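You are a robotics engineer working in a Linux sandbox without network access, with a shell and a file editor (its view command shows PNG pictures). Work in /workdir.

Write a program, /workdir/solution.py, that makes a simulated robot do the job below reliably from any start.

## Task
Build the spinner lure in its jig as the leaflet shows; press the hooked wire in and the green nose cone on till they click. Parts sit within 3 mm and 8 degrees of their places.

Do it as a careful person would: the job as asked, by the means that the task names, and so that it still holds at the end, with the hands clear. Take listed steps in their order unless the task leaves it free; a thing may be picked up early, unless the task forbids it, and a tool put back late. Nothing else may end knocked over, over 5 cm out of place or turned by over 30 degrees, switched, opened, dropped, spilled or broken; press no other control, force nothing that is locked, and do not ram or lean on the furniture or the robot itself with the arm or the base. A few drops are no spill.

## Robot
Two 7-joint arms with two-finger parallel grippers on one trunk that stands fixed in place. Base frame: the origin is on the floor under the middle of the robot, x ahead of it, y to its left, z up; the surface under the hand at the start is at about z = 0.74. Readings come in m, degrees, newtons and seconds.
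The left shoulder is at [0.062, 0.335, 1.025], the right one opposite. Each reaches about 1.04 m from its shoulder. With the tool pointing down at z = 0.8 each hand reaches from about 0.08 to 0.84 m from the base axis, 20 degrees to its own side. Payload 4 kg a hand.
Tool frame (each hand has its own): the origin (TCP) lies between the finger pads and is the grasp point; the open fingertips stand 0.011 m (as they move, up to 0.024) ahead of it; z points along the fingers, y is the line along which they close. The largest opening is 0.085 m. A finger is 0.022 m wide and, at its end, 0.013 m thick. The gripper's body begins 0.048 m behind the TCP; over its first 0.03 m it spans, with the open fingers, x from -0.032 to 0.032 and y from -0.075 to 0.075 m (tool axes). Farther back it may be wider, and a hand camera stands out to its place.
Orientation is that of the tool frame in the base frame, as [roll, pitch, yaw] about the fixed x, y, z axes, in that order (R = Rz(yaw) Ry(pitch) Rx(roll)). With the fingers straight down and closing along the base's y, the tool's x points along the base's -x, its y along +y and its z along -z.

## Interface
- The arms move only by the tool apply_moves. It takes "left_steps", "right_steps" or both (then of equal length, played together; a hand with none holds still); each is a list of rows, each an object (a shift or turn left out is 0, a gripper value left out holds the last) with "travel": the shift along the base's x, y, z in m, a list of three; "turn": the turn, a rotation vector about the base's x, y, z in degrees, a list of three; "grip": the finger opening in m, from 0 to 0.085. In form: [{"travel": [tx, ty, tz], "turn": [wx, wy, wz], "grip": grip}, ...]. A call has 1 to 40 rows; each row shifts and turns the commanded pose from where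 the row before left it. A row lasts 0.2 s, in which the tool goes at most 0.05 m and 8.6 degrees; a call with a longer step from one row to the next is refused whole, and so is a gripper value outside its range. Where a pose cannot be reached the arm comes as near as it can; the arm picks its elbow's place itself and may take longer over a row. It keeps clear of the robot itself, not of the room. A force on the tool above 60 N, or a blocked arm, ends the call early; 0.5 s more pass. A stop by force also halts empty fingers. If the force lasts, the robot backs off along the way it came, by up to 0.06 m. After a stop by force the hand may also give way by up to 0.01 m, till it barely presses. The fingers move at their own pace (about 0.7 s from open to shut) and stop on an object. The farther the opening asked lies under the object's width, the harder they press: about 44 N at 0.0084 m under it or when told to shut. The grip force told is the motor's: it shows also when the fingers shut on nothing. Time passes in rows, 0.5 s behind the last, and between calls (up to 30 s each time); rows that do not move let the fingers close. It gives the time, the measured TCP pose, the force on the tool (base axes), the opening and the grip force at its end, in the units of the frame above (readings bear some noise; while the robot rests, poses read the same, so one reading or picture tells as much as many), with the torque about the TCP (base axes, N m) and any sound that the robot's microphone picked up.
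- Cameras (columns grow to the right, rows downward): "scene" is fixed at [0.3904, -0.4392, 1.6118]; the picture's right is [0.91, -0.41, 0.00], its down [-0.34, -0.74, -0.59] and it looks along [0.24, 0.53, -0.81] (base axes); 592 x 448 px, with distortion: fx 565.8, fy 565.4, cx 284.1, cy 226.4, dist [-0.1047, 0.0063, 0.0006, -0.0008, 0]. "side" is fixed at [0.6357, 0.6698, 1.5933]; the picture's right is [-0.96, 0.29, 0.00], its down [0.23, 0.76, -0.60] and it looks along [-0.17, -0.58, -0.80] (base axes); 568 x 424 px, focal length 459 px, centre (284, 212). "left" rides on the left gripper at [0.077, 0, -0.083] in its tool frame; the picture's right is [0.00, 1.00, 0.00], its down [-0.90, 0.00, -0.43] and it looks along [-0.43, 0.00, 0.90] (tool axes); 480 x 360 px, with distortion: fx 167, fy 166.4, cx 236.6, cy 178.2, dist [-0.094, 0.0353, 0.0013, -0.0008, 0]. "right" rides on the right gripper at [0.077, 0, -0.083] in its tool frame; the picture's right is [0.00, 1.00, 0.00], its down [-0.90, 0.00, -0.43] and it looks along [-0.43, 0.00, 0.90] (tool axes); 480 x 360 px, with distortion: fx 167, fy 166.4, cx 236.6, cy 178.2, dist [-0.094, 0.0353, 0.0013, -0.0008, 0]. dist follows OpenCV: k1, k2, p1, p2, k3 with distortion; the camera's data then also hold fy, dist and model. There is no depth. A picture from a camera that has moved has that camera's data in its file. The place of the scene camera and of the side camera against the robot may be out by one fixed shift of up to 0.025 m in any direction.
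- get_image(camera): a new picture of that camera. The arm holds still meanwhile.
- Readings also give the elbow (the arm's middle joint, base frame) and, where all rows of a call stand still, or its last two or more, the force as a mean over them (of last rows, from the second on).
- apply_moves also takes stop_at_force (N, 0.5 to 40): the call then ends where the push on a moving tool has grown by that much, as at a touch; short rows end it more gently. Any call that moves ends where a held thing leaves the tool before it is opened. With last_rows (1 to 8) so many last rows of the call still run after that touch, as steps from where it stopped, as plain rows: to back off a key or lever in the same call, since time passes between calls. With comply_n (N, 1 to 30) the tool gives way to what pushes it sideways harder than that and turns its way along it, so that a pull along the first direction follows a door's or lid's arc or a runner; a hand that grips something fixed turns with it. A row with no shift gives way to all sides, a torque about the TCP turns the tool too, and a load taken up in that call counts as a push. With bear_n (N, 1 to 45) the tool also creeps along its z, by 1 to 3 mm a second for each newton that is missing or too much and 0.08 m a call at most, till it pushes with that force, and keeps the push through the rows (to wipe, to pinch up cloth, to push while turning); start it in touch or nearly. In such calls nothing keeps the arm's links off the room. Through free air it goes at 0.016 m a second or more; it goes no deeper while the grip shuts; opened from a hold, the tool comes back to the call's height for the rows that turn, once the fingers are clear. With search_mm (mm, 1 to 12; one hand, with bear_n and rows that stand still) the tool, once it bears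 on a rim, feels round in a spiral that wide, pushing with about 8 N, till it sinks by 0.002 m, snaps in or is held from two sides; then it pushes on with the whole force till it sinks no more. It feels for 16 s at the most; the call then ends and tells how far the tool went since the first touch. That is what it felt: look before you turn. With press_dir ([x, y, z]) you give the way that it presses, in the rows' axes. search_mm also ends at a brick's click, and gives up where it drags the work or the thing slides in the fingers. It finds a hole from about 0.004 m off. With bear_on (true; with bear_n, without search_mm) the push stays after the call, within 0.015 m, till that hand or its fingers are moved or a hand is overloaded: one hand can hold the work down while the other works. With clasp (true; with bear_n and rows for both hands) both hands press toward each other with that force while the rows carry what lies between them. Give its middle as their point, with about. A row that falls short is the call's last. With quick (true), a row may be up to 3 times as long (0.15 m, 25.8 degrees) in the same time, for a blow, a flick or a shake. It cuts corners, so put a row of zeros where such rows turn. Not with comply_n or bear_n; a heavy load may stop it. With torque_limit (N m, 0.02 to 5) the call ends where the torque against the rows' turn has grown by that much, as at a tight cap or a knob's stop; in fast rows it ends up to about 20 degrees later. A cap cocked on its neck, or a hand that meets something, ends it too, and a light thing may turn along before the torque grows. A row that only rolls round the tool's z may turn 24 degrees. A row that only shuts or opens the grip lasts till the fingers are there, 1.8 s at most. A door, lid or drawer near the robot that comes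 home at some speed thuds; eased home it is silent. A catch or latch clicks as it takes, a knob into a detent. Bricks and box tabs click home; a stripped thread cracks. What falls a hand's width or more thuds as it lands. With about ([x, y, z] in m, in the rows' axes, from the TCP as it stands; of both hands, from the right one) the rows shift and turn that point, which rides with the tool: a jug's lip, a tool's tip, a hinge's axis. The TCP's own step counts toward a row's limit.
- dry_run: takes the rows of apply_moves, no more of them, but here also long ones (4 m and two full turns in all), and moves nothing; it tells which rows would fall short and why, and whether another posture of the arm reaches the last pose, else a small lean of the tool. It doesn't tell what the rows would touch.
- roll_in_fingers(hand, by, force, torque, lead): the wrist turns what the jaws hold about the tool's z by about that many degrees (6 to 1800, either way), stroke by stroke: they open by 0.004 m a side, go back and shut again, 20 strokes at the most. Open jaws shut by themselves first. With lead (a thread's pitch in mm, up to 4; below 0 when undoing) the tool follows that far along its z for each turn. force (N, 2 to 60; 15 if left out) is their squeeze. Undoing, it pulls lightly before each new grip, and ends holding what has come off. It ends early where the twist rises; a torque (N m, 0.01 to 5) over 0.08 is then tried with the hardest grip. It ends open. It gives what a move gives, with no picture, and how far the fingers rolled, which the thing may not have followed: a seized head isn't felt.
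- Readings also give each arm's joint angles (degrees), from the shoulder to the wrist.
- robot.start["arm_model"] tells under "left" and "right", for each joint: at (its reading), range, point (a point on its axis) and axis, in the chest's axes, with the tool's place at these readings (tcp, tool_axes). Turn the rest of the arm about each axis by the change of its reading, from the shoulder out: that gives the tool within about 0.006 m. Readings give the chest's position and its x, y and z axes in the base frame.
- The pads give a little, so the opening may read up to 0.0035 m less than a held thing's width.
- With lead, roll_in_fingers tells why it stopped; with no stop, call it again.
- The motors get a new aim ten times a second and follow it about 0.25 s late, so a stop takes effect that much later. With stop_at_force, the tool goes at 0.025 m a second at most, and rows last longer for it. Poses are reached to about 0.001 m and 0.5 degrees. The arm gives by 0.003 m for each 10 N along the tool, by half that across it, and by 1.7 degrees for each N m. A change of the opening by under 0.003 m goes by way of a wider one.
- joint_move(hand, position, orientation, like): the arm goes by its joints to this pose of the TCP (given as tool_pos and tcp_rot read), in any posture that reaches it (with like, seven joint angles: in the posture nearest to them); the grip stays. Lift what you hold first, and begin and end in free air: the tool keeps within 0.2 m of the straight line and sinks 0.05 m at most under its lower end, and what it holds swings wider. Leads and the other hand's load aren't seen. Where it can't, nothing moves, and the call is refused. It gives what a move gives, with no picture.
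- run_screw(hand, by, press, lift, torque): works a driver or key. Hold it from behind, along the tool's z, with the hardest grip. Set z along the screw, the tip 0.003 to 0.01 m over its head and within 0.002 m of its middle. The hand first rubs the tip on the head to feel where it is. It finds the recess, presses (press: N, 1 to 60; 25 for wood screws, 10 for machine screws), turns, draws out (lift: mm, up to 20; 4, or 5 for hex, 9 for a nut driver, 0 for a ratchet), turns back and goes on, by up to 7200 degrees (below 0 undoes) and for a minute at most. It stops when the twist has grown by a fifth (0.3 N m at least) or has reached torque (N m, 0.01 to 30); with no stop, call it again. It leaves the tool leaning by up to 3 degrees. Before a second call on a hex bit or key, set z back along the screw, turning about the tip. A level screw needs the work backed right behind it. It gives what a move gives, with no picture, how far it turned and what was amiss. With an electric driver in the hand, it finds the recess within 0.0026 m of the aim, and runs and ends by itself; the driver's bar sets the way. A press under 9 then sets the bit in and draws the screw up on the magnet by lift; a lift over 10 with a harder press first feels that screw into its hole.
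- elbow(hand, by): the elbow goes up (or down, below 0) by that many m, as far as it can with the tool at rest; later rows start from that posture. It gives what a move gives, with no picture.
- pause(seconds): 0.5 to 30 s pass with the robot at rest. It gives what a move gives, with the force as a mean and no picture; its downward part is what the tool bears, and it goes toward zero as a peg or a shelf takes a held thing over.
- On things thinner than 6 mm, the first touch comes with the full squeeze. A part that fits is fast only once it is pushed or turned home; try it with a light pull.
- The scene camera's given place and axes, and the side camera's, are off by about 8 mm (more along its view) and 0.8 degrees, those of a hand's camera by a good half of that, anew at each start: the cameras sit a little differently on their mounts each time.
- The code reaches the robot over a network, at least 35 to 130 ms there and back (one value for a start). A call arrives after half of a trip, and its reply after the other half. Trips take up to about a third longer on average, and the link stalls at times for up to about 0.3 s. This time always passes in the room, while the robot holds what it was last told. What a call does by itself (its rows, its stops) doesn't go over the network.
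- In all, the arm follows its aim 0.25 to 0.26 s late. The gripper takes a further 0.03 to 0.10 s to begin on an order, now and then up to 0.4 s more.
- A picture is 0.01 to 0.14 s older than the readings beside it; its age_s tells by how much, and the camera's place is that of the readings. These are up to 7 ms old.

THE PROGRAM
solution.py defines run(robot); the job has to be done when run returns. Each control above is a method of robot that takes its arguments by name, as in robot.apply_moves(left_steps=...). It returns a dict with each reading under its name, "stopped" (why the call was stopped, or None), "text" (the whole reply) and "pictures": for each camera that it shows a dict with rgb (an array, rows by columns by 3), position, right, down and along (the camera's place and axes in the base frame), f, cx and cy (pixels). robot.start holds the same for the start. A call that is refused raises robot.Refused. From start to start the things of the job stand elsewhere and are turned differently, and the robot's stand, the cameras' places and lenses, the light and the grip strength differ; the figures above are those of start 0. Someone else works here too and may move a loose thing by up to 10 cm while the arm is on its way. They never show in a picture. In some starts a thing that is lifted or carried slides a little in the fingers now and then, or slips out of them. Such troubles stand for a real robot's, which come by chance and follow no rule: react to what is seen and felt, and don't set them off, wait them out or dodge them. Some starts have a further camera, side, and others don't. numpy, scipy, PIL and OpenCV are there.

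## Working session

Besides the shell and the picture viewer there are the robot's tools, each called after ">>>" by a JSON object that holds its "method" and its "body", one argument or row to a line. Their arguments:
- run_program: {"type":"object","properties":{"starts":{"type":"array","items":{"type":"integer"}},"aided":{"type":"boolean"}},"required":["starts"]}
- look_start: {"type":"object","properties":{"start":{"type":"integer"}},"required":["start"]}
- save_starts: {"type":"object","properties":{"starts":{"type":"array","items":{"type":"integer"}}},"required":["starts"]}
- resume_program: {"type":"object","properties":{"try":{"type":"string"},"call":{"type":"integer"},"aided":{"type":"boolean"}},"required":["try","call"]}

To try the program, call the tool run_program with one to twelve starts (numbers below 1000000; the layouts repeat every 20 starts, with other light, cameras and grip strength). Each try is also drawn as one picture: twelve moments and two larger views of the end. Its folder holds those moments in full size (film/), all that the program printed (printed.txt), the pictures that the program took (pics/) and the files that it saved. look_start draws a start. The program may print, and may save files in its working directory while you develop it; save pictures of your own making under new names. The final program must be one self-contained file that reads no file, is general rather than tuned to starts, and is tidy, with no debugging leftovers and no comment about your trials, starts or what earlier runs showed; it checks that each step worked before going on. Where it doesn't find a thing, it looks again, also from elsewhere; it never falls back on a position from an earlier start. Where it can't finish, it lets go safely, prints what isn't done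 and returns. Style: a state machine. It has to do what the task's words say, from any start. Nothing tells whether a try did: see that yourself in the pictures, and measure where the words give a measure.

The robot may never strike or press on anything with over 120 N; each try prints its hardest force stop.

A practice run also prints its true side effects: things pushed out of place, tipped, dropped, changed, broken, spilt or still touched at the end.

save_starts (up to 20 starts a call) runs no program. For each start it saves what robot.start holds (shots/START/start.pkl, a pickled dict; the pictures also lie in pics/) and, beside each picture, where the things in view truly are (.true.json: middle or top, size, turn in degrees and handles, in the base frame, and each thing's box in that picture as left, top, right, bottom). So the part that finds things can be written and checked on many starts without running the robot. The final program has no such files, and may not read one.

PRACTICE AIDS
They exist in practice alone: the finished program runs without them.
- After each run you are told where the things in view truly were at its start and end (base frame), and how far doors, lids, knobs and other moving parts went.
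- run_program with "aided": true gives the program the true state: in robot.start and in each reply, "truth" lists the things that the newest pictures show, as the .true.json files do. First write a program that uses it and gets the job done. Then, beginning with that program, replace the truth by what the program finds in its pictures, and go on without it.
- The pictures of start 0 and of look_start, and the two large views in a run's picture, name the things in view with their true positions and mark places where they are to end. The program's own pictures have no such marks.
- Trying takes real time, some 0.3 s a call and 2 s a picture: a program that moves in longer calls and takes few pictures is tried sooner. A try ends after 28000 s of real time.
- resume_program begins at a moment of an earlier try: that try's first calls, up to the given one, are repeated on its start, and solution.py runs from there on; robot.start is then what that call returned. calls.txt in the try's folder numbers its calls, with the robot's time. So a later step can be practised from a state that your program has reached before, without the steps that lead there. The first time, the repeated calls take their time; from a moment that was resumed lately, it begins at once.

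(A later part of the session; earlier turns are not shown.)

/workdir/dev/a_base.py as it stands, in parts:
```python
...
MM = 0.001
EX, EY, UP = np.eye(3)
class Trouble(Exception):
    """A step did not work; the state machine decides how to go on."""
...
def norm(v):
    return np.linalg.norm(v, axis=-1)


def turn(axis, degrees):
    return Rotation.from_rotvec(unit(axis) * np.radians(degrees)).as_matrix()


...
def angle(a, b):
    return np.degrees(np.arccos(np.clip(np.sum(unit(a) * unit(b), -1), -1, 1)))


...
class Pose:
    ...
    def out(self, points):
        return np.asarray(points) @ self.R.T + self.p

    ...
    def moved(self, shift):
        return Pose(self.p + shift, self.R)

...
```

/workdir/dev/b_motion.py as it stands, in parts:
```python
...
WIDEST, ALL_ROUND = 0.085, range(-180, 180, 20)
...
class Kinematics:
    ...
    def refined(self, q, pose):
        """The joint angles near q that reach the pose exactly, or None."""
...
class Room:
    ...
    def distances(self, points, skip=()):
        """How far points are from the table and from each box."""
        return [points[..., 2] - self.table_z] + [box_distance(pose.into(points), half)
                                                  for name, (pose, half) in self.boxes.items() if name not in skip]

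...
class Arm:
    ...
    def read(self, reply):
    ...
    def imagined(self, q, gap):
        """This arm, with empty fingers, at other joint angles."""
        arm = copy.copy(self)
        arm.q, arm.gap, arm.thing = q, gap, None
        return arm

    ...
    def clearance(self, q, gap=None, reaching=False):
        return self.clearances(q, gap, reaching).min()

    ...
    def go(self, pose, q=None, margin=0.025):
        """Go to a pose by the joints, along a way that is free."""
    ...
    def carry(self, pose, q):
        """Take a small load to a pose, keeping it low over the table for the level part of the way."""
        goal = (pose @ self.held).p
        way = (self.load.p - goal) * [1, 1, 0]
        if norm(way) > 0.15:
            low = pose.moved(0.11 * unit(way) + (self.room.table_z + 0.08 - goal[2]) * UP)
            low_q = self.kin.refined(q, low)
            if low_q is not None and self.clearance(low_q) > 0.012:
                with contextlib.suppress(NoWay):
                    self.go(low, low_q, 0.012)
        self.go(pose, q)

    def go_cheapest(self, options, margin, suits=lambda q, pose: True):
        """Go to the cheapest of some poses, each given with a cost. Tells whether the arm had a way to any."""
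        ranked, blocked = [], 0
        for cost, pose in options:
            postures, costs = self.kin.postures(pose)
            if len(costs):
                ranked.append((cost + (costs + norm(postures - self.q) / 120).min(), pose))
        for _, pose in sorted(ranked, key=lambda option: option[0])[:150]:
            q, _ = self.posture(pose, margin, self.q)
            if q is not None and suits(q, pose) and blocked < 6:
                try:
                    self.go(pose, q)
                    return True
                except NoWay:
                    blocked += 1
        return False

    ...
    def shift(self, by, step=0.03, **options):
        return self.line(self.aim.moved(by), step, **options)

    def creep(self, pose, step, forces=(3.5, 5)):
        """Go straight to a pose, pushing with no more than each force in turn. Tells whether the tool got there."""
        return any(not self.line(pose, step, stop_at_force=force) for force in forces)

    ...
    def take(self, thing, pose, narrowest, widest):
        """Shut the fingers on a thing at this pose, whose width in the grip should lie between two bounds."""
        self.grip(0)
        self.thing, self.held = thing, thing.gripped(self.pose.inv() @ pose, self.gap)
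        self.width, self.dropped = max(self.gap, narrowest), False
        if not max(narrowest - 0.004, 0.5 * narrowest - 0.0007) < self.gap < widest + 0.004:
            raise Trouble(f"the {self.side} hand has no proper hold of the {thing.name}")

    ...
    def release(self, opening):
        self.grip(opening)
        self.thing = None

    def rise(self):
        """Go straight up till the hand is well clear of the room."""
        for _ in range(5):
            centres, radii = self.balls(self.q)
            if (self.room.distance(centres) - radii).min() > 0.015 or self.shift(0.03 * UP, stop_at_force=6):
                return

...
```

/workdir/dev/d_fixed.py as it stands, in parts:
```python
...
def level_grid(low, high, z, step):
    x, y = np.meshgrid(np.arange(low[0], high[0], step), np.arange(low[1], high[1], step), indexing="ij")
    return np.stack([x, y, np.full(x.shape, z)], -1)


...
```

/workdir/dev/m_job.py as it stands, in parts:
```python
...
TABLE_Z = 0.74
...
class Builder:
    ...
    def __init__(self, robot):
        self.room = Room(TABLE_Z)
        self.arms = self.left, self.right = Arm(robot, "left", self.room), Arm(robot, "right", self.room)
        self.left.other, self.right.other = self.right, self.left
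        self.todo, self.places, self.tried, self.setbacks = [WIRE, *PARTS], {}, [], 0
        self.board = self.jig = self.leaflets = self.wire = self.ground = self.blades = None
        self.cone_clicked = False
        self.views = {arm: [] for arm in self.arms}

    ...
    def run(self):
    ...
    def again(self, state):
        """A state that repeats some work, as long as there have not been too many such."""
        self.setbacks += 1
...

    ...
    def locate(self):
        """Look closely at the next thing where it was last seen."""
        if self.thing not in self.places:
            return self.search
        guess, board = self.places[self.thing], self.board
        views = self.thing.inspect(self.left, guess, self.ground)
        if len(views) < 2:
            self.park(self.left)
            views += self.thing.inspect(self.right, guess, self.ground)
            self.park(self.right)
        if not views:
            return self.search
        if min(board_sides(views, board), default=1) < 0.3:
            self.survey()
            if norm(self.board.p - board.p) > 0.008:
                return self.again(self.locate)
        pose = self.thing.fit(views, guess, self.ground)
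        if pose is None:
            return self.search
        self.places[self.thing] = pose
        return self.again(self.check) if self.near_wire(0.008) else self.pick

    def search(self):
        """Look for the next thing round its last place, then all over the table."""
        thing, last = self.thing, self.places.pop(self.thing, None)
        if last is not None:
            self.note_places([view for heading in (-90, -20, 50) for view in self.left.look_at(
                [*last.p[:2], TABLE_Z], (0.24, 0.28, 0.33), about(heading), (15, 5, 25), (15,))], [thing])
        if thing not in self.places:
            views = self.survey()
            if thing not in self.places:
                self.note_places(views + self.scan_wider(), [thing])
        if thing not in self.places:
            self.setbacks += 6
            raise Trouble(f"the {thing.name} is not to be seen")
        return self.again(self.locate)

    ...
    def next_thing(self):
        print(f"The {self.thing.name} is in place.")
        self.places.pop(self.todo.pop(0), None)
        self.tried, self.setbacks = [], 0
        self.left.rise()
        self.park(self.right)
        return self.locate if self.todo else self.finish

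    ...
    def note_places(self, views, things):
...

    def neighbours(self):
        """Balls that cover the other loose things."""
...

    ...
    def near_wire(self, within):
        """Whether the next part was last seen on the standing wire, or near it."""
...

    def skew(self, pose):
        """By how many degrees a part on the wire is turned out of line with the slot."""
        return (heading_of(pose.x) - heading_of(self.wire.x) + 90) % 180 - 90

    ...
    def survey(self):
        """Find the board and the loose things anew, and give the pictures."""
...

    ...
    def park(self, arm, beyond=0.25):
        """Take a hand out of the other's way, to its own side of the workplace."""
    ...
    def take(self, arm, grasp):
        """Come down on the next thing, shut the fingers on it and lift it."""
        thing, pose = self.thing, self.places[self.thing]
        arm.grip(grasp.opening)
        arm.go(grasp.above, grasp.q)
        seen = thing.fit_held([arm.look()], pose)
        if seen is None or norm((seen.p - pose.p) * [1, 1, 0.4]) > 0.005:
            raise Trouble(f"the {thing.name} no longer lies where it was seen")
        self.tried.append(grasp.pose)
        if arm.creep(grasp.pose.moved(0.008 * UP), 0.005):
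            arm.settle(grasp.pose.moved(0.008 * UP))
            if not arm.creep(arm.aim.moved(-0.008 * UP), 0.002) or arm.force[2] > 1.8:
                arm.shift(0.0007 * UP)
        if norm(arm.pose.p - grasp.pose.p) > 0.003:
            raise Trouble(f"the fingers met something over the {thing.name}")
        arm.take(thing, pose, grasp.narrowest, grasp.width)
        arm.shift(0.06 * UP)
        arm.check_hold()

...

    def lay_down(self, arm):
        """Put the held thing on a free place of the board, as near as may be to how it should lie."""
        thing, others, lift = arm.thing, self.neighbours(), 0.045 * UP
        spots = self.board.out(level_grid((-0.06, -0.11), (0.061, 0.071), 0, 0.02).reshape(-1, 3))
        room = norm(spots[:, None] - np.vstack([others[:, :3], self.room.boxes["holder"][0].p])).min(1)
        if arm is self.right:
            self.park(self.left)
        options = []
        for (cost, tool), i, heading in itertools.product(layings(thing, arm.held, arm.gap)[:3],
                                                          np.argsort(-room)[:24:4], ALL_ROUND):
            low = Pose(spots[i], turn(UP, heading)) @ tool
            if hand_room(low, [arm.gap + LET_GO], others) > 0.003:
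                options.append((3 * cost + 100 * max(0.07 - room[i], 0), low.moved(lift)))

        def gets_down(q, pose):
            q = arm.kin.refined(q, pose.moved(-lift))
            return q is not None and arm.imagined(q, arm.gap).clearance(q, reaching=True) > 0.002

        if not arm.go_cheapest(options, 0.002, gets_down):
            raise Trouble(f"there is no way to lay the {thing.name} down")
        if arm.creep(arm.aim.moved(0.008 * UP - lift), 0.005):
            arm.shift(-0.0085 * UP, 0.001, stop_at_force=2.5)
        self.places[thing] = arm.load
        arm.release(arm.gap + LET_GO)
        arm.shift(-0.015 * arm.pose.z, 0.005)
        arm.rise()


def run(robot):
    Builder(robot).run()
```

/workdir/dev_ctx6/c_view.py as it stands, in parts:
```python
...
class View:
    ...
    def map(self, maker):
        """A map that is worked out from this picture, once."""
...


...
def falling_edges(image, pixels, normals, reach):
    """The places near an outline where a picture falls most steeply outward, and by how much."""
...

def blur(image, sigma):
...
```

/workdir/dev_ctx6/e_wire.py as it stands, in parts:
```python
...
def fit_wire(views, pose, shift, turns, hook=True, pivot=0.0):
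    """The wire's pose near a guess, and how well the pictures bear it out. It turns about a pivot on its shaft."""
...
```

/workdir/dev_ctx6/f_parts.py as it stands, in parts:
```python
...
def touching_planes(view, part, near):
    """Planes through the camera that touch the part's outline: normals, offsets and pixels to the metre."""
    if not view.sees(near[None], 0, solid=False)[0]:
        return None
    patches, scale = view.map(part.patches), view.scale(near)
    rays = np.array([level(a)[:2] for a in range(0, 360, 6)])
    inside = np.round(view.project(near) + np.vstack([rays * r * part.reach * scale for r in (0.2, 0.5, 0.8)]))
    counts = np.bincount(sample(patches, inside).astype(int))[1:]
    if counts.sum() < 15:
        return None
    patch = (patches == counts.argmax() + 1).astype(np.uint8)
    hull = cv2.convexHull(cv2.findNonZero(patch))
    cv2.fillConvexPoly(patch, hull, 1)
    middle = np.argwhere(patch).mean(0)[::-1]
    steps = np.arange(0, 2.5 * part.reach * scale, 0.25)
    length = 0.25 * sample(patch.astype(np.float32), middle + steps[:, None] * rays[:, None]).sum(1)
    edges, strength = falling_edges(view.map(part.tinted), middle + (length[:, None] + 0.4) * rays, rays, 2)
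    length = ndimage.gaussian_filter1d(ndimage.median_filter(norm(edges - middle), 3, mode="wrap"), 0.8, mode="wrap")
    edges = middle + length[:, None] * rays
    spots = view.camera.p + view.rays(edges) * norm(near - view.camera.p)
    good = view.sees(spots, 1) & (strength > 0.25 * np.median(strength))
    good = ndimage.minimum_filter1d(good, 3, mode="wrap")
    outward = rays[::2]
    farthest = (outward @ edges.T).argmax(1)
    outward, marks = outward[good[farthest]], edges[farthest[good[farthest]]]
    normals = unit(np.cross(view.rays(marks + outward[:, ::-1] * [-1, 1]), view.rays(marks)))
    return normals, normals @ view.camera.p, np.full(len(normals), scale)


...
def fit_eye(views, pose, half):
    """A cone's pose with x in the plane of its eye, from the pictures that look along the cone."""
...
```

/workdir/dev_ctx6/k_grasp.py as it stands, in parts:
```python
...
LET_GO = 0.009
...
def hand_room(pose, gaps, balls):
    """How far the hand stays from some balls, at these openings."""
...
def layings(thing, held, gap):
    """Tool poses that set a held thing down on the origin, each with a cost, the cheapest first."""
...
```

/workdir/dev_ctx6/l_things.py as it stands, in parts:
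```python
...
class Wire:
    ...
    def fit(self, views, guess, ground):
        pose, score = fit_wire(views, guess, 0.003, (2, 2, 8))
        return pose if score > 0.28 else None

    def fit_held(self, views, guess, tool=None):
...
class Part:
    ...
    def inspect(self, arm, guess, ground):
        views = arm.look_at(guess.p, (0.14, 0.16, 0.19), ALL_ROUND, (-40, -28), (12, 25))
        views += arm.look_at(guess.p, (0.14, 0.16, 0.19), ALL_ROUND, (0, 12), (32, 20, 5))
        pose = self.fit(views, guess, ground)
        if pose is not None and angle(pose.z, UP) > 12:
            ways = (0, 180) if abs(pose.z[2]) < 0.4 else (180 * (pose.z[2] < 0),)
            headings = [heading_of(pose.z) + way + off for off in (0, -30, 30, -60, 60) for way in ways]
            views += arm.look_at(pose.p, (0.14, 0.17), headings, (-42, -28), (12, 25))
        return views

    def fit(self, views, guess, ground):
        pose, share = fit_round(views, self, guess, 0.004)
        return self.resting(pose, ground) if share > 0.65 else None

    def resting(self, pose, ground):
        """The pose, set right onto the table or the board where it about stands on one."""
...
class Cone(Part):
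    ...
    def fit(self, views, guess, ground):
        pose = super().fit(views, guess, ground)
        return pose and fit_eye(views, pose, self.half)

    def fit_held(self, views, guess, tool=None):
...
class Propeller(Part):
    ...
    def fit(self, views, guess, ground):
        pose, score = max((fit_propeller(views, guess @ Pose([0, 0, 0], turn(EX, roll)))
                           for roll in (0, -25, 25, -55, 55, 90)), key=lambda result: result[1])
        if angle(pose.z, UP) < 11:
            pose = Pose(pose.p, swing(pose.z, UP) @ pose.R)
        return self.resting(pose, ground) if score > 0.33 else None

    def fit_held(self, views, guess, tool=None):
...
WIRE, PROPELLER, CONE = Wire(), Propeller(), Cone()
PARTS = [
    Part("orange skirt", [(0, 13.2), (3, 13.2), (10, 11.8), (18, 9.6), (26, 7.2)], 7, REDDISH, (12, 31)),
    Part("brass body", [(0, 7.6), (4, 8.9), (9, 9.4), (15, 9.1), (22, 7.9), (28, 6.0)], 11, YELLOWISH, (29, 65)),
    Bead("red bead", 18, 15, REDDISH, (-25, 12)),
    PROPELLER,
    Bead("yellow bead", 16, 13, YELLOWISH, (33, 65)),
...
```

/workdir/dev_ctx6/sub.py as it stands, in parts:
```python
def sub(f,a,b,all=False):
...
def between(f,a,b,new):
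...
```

```bash
cd /workdir/dev; python3 - <<'E'
exec(open('/workdir/dev/sub.py').read())
f='f_parts.py'
sub(f,'falling_edges(view.map(part.tinted), middle','falling_edges(blur(view.map(part.tinted), 0.7), middle')
sub(f,'middle), 3, mode="wrap")','middle), 5, mode="wrap")')
f='l_things.py'
sub(f,'''        pose, score = fit_wire(views, guess, 0.003, (2, 2, 8))
        return pose if score > 0.28 else None
''','''        """The pose where it lies near a guess, and how plain that is in the pictures: from 1 up it is sure."""
        pose, score = fit_wire(views, guess, 0.003, (2, 2, 8))
        return pose, score / 0.28
''')
sub(f,'''        return self.resting(pose, ground) if share > 0.65 else None
''','''        return self.resting(pose, ground), share / 0.6
''')
sub(f,'''        pose = self.fit(views, guess, ground)
        if pose is not None and angle(pose.z, UP) > 12:
''','''        pose, plain = self.fit(views, guess, ground) if views else (guess, 0)
        if plain > 0.7 and angle(pose.z, UP) > 12:
''')
sub(f,'''        pose = super().fit(views, guess, ground)
        return pose and fit_eye(views, pose, self.half)
''','''        pose, plain = super().fit(views, guess, ground)
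        return fit_eye(views, pose, self.half), plain
''')
sub(f,'''        return self.resting(pose, ground) if score > 0.33 else None
''','''        return self.resting(pose, ground), score / 0.33
''')
f='m_job.py'
sub(f,'''        pose = self.thing.fit(views, guess, self.ground)
        if pose is None:
            return self.search
        self.places[self.thing] = pose
        return self.again(self.check) if self.near_wire(0.008) else self.pick
''','''        pose, plain = self.thing.fit(views, guess, self.ground)
        if plain < (0.7 if self.doubts_at(guess) else 1):
            self.doubts.append(guess.p)
            return self.search
        self.places[self.thing] = pose
        if self.near_wire(0.008):
            return self.again(self.check)
        return self.pick if plain >= 1 or self.laid else self.set_aside
''')
sub(f,'''        if last is not None:
            self.note_places(''','''        if last is not None and self.doubts_at(last) < 2:
            self.note_places(''')
sub(f,'''            views = self.survey()
            if thing not in self.places:
''','''            views = self.survey()
            if thing not in self.places or self.doubts_at(self.places[thing]) > 1:
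''')
sub(f,'''    def skew(self, pose):''','''    def doubts_at(self, pose):
        """How often a close look has failed to show the next thing at a place."""
        return sum(norm((pose.p - doubt)[:2]) < 0.008 for doubt in self.doubts)

    def skew(self, pose):''')
sub(f,'''        self.todo, self.places, self.tried, self.setbacks = [WIRE, *PARTS], {}, [], 0
''','''        self.todo, self.places = [WIRE, *PARTS], {}
        self.tried, self.laid, self.doubts, self.setbacks = [], [], [], 0
''')
sub(f,'''        self.tried, self.setbacks = [], 0
''','''        self.tried, self.laid, self.doubts, self.setbacks = [], [], [], 0
''')
sub(f,'''        if seen is None or norm((seen.p - pose.p) * [1, 1, 0.4]) > 0.005:
            raise''','''        if (seen is None or norm((seen.p - pose.p) * [1, 1, 0.4]) > 0.005) and not self.doubts_at(pose):
            self.doubts.append(pose.p)
            raise''')
between(f,'    def lay_down(self, arm):','def run(robot)','''    def free_spots(self, others):
        """Spots on the board and on the table beside the jig, each with a cost. What has not served costs more."""
        obstacles = np.vstack([others[:, :3], self.room.boxes["holder"][0].p])
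        on_board = self.board.out(level_grid((-0.06, -0.11), (0.061, 0.071), 0, 0.03).reshape(-1, 3))
        on_table = level_grid(self.jig.p[:2] - [0, 0.15], self.jig.p[:2] + 0.16, TABLE_Z, 0.03).reshape(-1, 3)
        on_table = on_table[np.min(self.room.distances(on_table, ["parts"])[1:], 0) > 0.05]
        found = []
        for spots, cost in ((on_board, 0), (on_table, 4)):
            costs = cost + 100 * np.maximum(0.07 - norm(spots[:, None] - obstacles).min(1), 0)
            for laid in self.laid:
                costs += 3 * (norm(spots - laid) < 0.035) + 3 * (np.abs(spots[:, 2] - laid[2]) < MM)
            found += [(costs[i], spots[i]) for i in np.argsort(costs, kind="stable")[:18:3]]
        return found

    def lay_down(self, arm):
        """Put the held thing on a free spot, as near as may be to how it should lie."""
        thing, others, lift = arm.thing, self.neighbours(), 0.045 * UP
        self.park(arm.other)

        def gets_down(q, pose):
            q = arm.kin.refined(q, pose.moved(-lift))
            return q is not None and arm.imagined(q, arm.gap).clearance(q, reaching=True) > 0.002

        for _ in range(3):
            options, spots = [], {}
            for (cost, tool), (more, spot), heading in itertools.product(layings(thing, arm.held, arm.gap)[:3],
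                                                                         self.free_spots(others), ALL_ROUND):
                low = Pose(spot, turn(UP, heading)) @ tool
                if hand_room(low, [arm.gap + LET_GO], others) > 0.003:
                    options.append((3 * cost + more, low.moved(lift)))
                    spots[options[-1][1]] = spot
            above = arm.go_cheapest(options, 0.002, gets_down)
            if above is None:
                raise Trouble(f"there is no way to lay the {thing.name} down")
            self.laid.append(spots[above])
            if arm.creep(above.moved(0.008 * UP - lift), 0.005):
                arm.shift(-0.0085 * UP, 0.001, stop_at_force=2.5)
                break
            arm.rise()
        self.places[thing] = arm.load
        arm.release(arm.gap + LET_GO)
        arm.shift(-0.015 * arm.pose.z, 0.005)
        arm.rise()


''')
f='b_motion.py'
sub(f,'''each given with a cost. Tells whether the arm had a way to any."""''','''each given with a cost. Gives that pose, or None if there is no way."""''')
sub(f,'''                    self.go(pose, q)
                    return True
                except NoWay:
                    blocked += 1
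        return False
''','''                    self.go(pose, q)
                    return pose
                except NoWay:
                    blocked += 1
        return None
''')
sub(f,'max(narrowest - 0.004, 0.5 * narrowest - 0.0007) < self.gap < widest + 0.004','max(narrowest - 0.002, 0.5 * narrowest - 0.0007) < self.gap < widest + 0.002')
E
grep -n "def lay_down" -A36 m_job.py
```

```text
598:    def lay_down(self, arm):
599-        """Put the held thing on a free spot, as near as may be to how it should lie."""
600-        thing, others, lift = arm.thing, self.neighbours(), 0.045 * UP
601-        self.park(arm.other)
602-
603-        def gets_down(q, pose):
604-            q = arm.kin.refined(q, pose.moved(-lift))
605-            return q is not None and arm.imagined(q, arm.gap).clearance(q, reaching=True) > 0.002
606-
607-        for _ in range(3):
608-            options, spots = [], {}
609-            for (cost, tool), (more, spot), heading in itertools.product(layings(thing, arm.held, arm.gap)[:3],
610-                                                                         self.free_spots(others), ALL_ROUND):
611-                low = Pose(spot, turn(UP, heading)) @ tool
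612-                if hand_room(low, [arm.gap + LET_GO], others) > 0.003:
613-                    options.append((3 * cost + more, low.moved(lift)))
614-                    spots[options[-1][1]] = spot
615-            above = arm.go_cheapest(options, 0.002, gets_down)
616-            if above is None:
617-                raise Trouble(f"there is no way to lay the {thing.name} down")
618-            self.laid.append(spots[above])
619-            if arm.creep(above.moved(0.008 * UP - lift), 0.005):
620-                arm.shift(-0.0085 * UP, 0.001, stop_at_force=2.5)
621-                break
622-            arm.rise()
623-        self.places[thing] = arm.load
624-        arm.release(arm.gap + LET_GO)
625-        arm.shift(-0.015 * arm.pose.z, 0.005)
626-        arm.rise()
627-
628-
629-def run(robot):
630-    Builder(robot).run()
```

```bash
cd /workdir/dev; ls; wc -l [a-w]_*.py; cat build.sh; cat xjob.py
```

```text
a_base.py
b_motion.py
build.sh
c_view.py
d_fixed.py
e1.py
e2.py
e3.py
e4.py
e5.py
e6.py
e7.py
e8.py
e9.py
e_wire.py
f_parts.py
g_propeller.py
k_grasp.py
l_things.py
m_job.py
mont.py
odd.sh
off.py
sub.py
t1.py.txt
t_cal.py.txt
t_prop.txt
t_round.txt
t_time.txt
t_w.txt
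t_w2.txt
t_w3.txt
xdev.py
xjob.py
xlib.py
xtest.py
   122 a_base.py
   451 b_motion.py
   200 c_view.py
   226 d_fixed.py
   189 e_wire.py
   140 f_parts.py
   106 g_propeller.py
   104 k_grasp.py
   265 l_things.py
   630 m_job.py
  2433 total
cd /workdir/dev; cat [a-w]_*.py "$@" > ../solution.py; python3 -m py_compile ../solution.py
TRUTHNAME={WIRE:'hooked wire',**dict(zip(PARTS,NAMES))}
THINGS=[WIRE,*PARTS]
def terr(spy,thing,P):
    T=spy.truth; n=TRUTHNAME[thing]
    if P is None: return 'None'
    if n not in T: return str(np.round(P.p*1000))+' tilt %.0f'%angle(P.z,UP)
    if thing is WIRE: return wire_error(P,T[n])
    if n=='lure propeller': return prop_error(P,T)
    e=part_error(P,T,n)
    if n=='nose cone': e+=' yaw %.0f'%((heading_of(P.x)-T[n]['yaw']+90)%180-90)
    return e
def pk(o):
    if isinstance(o,Pose): return ('Pose',o.p,o.R)
    if any(o is t for t in THINGS): return ('Thing',[o is t for t in THINGS].index(True))
    if isinstance(o,dict): return ('dict',[(pk(k),pk(v)) for k,v in o.items()])
    if isinstance(o,(list,tuple)): return ('list',[pk(v) for v in o])
    if isinstance(o,set): return ('set',[pk(v) for v in o])
    if isinstance(o,Ground): return ('Ground',dict(o.__dict__))
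    return ('raw',o)
def unpk(o):
    k=o[0]
    if k=='Pose': return Pose(o[1],o[2])
    if k=='Thing': return THINGS[o[1]]
    if k=='dict': return {unpk(a):unpk(b) for a,b in o[1]}
    if k=='list': return [unpk(v) for v in o[1]]
    if k=='set': return {unpk(v) for v in o[1]}
    if k=='Ground': g=Ground.__new__(Ground); g.__dict__.update(o[1]); return g
    return o[1]
SKIP=('find_workplace','room','arms','left','right','views')
def snapshot(b,name,spy):
    S={'state':name,'b':pk({k:v for k,v in b.__dict__.items() if k not in SKIP}),'room':pk([b.room.boxes,b.room.screens]),
       'arms':[pk({k:getattr(a,k) for k in('thing','held','width','lens','aim','dropped')}) for a in b.arms],'truth':spy.truth,
       'read':{a:v for a,v in spy.last.items() if a not in('pictures','arm_model','text','truth')},'n':spy.n}
    pickle.dump(S,open('s%04d.pkl'%spy.calls,'wb'))
STATES=['find_workplace','calibrate_hands','locate','search','pick','set_aside','hand_over','insert','thread','slide_down','press_cone','tamp_cone','straighten','check','next_thing','recover','give_up','finish','check_blades']
def instrument(spy):
    T=spy.truth
    def wrap(cls,name,after=None,before=None):
        if not hasattr(cls,name): return
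        f=getattr(cls,name)
        def g(self,*a,**k):
            if before: before(self,*a,**k)
            r=f(self,*a,**k)
            if after: after(self,r,*a,**k)
            return r
        g.__name__=name; setattr(cls,name,g)
    def wrapstate(name):
        if not hasattr(Builder,name): return
        f=getattr(Builder,name)
        def g(self):
            spy.tag=name+':'+(self.thing.name if self.todo else ''); snapshot(self,name,spy)
            log('%s c%d p%d t%.0f cpu%.0f'%(spy.tag,spy.calls,spy.n,spy.last['time'],_time.process_time()))
            try: return f(self)
            except Trouble as e: log('  !!',e); raise
            except Exception:
                import traceback; log('  !! Error',traceback.format_exc()); raise
        g.__name__=name; setattr(Builder,name,g)
    for s in STATES: wrapstate(s)
    def fw(b,r):
        if 'lure jig' in T: log('  board',flat_error(b.board,truth_board(T)),'jig',flat_error(b.jig,truth_jig(T)),'leaflets',[np.round(p.p,2) for p,_ in b.room.screens.values()])
    wrap(Builder,'find_workplace',fw)
    def ch(b,r):
        if 'lure jig' in T: log('  board',flat_error(b.board,truth_board(T)),'holder',np.round(truth_board(T).into(b.room.boxes['holder'][0].p),3),[len(v) for v in b.views.values()])
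    wrap(Builder,'calibrate_hands',ch)
    wrap(Builder,'note_places',lambda b,r,views,things:log('  places(%d)'%len(views),' | '.join(t.name[:4]+' '+terr(spy,t,b.places.get(t)) for t in things)))
    wrap(Builder,'locate',lambda b,r:log('  at',terr(spy,b.thing,b.places.get(b.thing)),r.__name__))
    def tk(b,a,g):
        P=b.places[b.thing]; log('  grasp',a.side[0],'cost %.1f open %.0f/%.0f head %.0f tilt %.0f'%(g.cost,g.opening*1000,g.width*1000,heading_of(g.pose.x),angle(g.pose.z,-UP)),np.round(g.pose.into(P.p)*1000,1))
    wrap(Builder,'take',None,tk)
    wrap(Builder,'refit_load',lambda b,r,arm,views:log('  load(%d)'%len(views),terr(spy,arm.thing,r),'moved',np.round((arm.held.p-spy.held.p)*1000,1),np.round(turn_between(spy.held.R,arm.held.R)),'gap %.1f'%(arm.gap*1000)),lambda b,arm,views:setattr(spy,'held',arm.held))
    wrap(Builder,'refit_jig',lambda b,r,views:'lure jig' in T and log('  jig(%d)'%len(views),flat_error(b.jig,truth_jig(T))))
    wrap(Builder,'refit_wire',lambda b,r,views,bare:log('  shaft',len(views),terr(spy,WIRE,b.wire)))
    def ln(a,r,pose,step=.03,**k):
        if r or a.reply.get('heard'): log('   ',a.side[0],'stop' if r else '',a.reply.get('heard') or '','short %.1f'%(1000*norm(pose.p-a.pose.p)),'F',a.force,'load',None if a.thing is None else np.round(a.load.p*1000,1),(a.reply['stopped'] or '')[8:90] if 'force on the tool changed' not in (a.reply['stopped'] or '') else '')
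    wrap(Arm,'line',ln)
    wrap(Arm,'look_at',lambda a,r,*x,**k:r or log('    no view',a.side,np.round(np.atleast_2d(x[0])[0],3),np.round(list(x[2])[:3])))
    wrap(Arm,'feel_down',lambda a,r:log('    felt',np.round(a.load.p*1000,1),a.force,a.robot.felt))
    wrap(Builder,'lay_down',lambda b,r,arm:log('  laid',terr(spy,spy.laid,b.places[spy.laid]),'lean %.0f'%angle(b.places[spy.laid].z,UP)),lambda b,arm:setattr(spy,'laid',arm.thing))
    wrap(Arm,'grip',lambda a,r,o:o==0 and log('  gap %.1f'%(a.gap*1000),a.force))
    for c in (Wire,Part,Propeller): wrap(c,'fit_held',lambda t,r,*x:r is None and log('    unseen',t.name))
    wrap(Builder,'press',lambda b,r,arm,most:log('  pressed',r,np.round(arm.load.p*1000,1),arm.reply[arm.side+'_grasp_force']))
    wrap(Builder,'seated',lambda b,r,part,views:log('  seated',terr(spy,part,r),r and part.keyed and 'skew %.1f true %s'%(b.skew(r),T.get(TRUTHNAME[part],{}).get('yaw')),r and np.round((b.wire@seat_of(part)).into(r.p)*1000,1)))
    def nt(b):
        n=TRUTHNAME[b.thing]
        if n in T: log('  TRUE',T[n]['centre'],T[n]['yaw'],T[n]['tilt'],'jig',T['lure jig']['centre'][:2],T['lure jig']['yaw'])
    wrap(Builder,'next_thing',None,nt)
RESUME=None
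def run(robot):
    import traceback
    if RESUME:
        d='/workdir/runs/%s/'%RESUME[0]; S=pickle.load(open(d+'s%04d.pkl'%RESUME[1],'rb')); s=pickle.load(open(d+'start.pkl','rb'))
        r=robot.pause(seconds=.5); st=dict(s); st.update(r); st['truth']=list(S['truth'].values()); robot.start=st
    pickle.dump({k:v for k,v in robot.start.items() if k!='truth'},open('start.pkl','wb'))
    spy=Spy(robot); instrument(spy); b=Builder(spy)
    if RESUME:
        spy.calls=RESUME[1]+1; b.__dict__.update(unpk(S['b'])); b.room.boxes,b.room.screens=unpk(S['room'])
        for a,A in zip(b.arms,S['arms']):
            a.__dict__.update(unpk(A)); g=a.gap; a.gap=WIDEST; a.open_view=View(s['pictures'][a.side],a); a.gap=g
        b.find_workplace=getattr(b,RESUME[2] if len(RESUME)>2 else S['state'])
    try: b.run()
    except Exception: log(traceback.format_exc()); raise
    log('END t%.0f calls %d pics %d'%(spy.last['time'],spy.calls,spy.n),{k:(v[0],round(v[1])) for k,v in spy.wall.items()})
```

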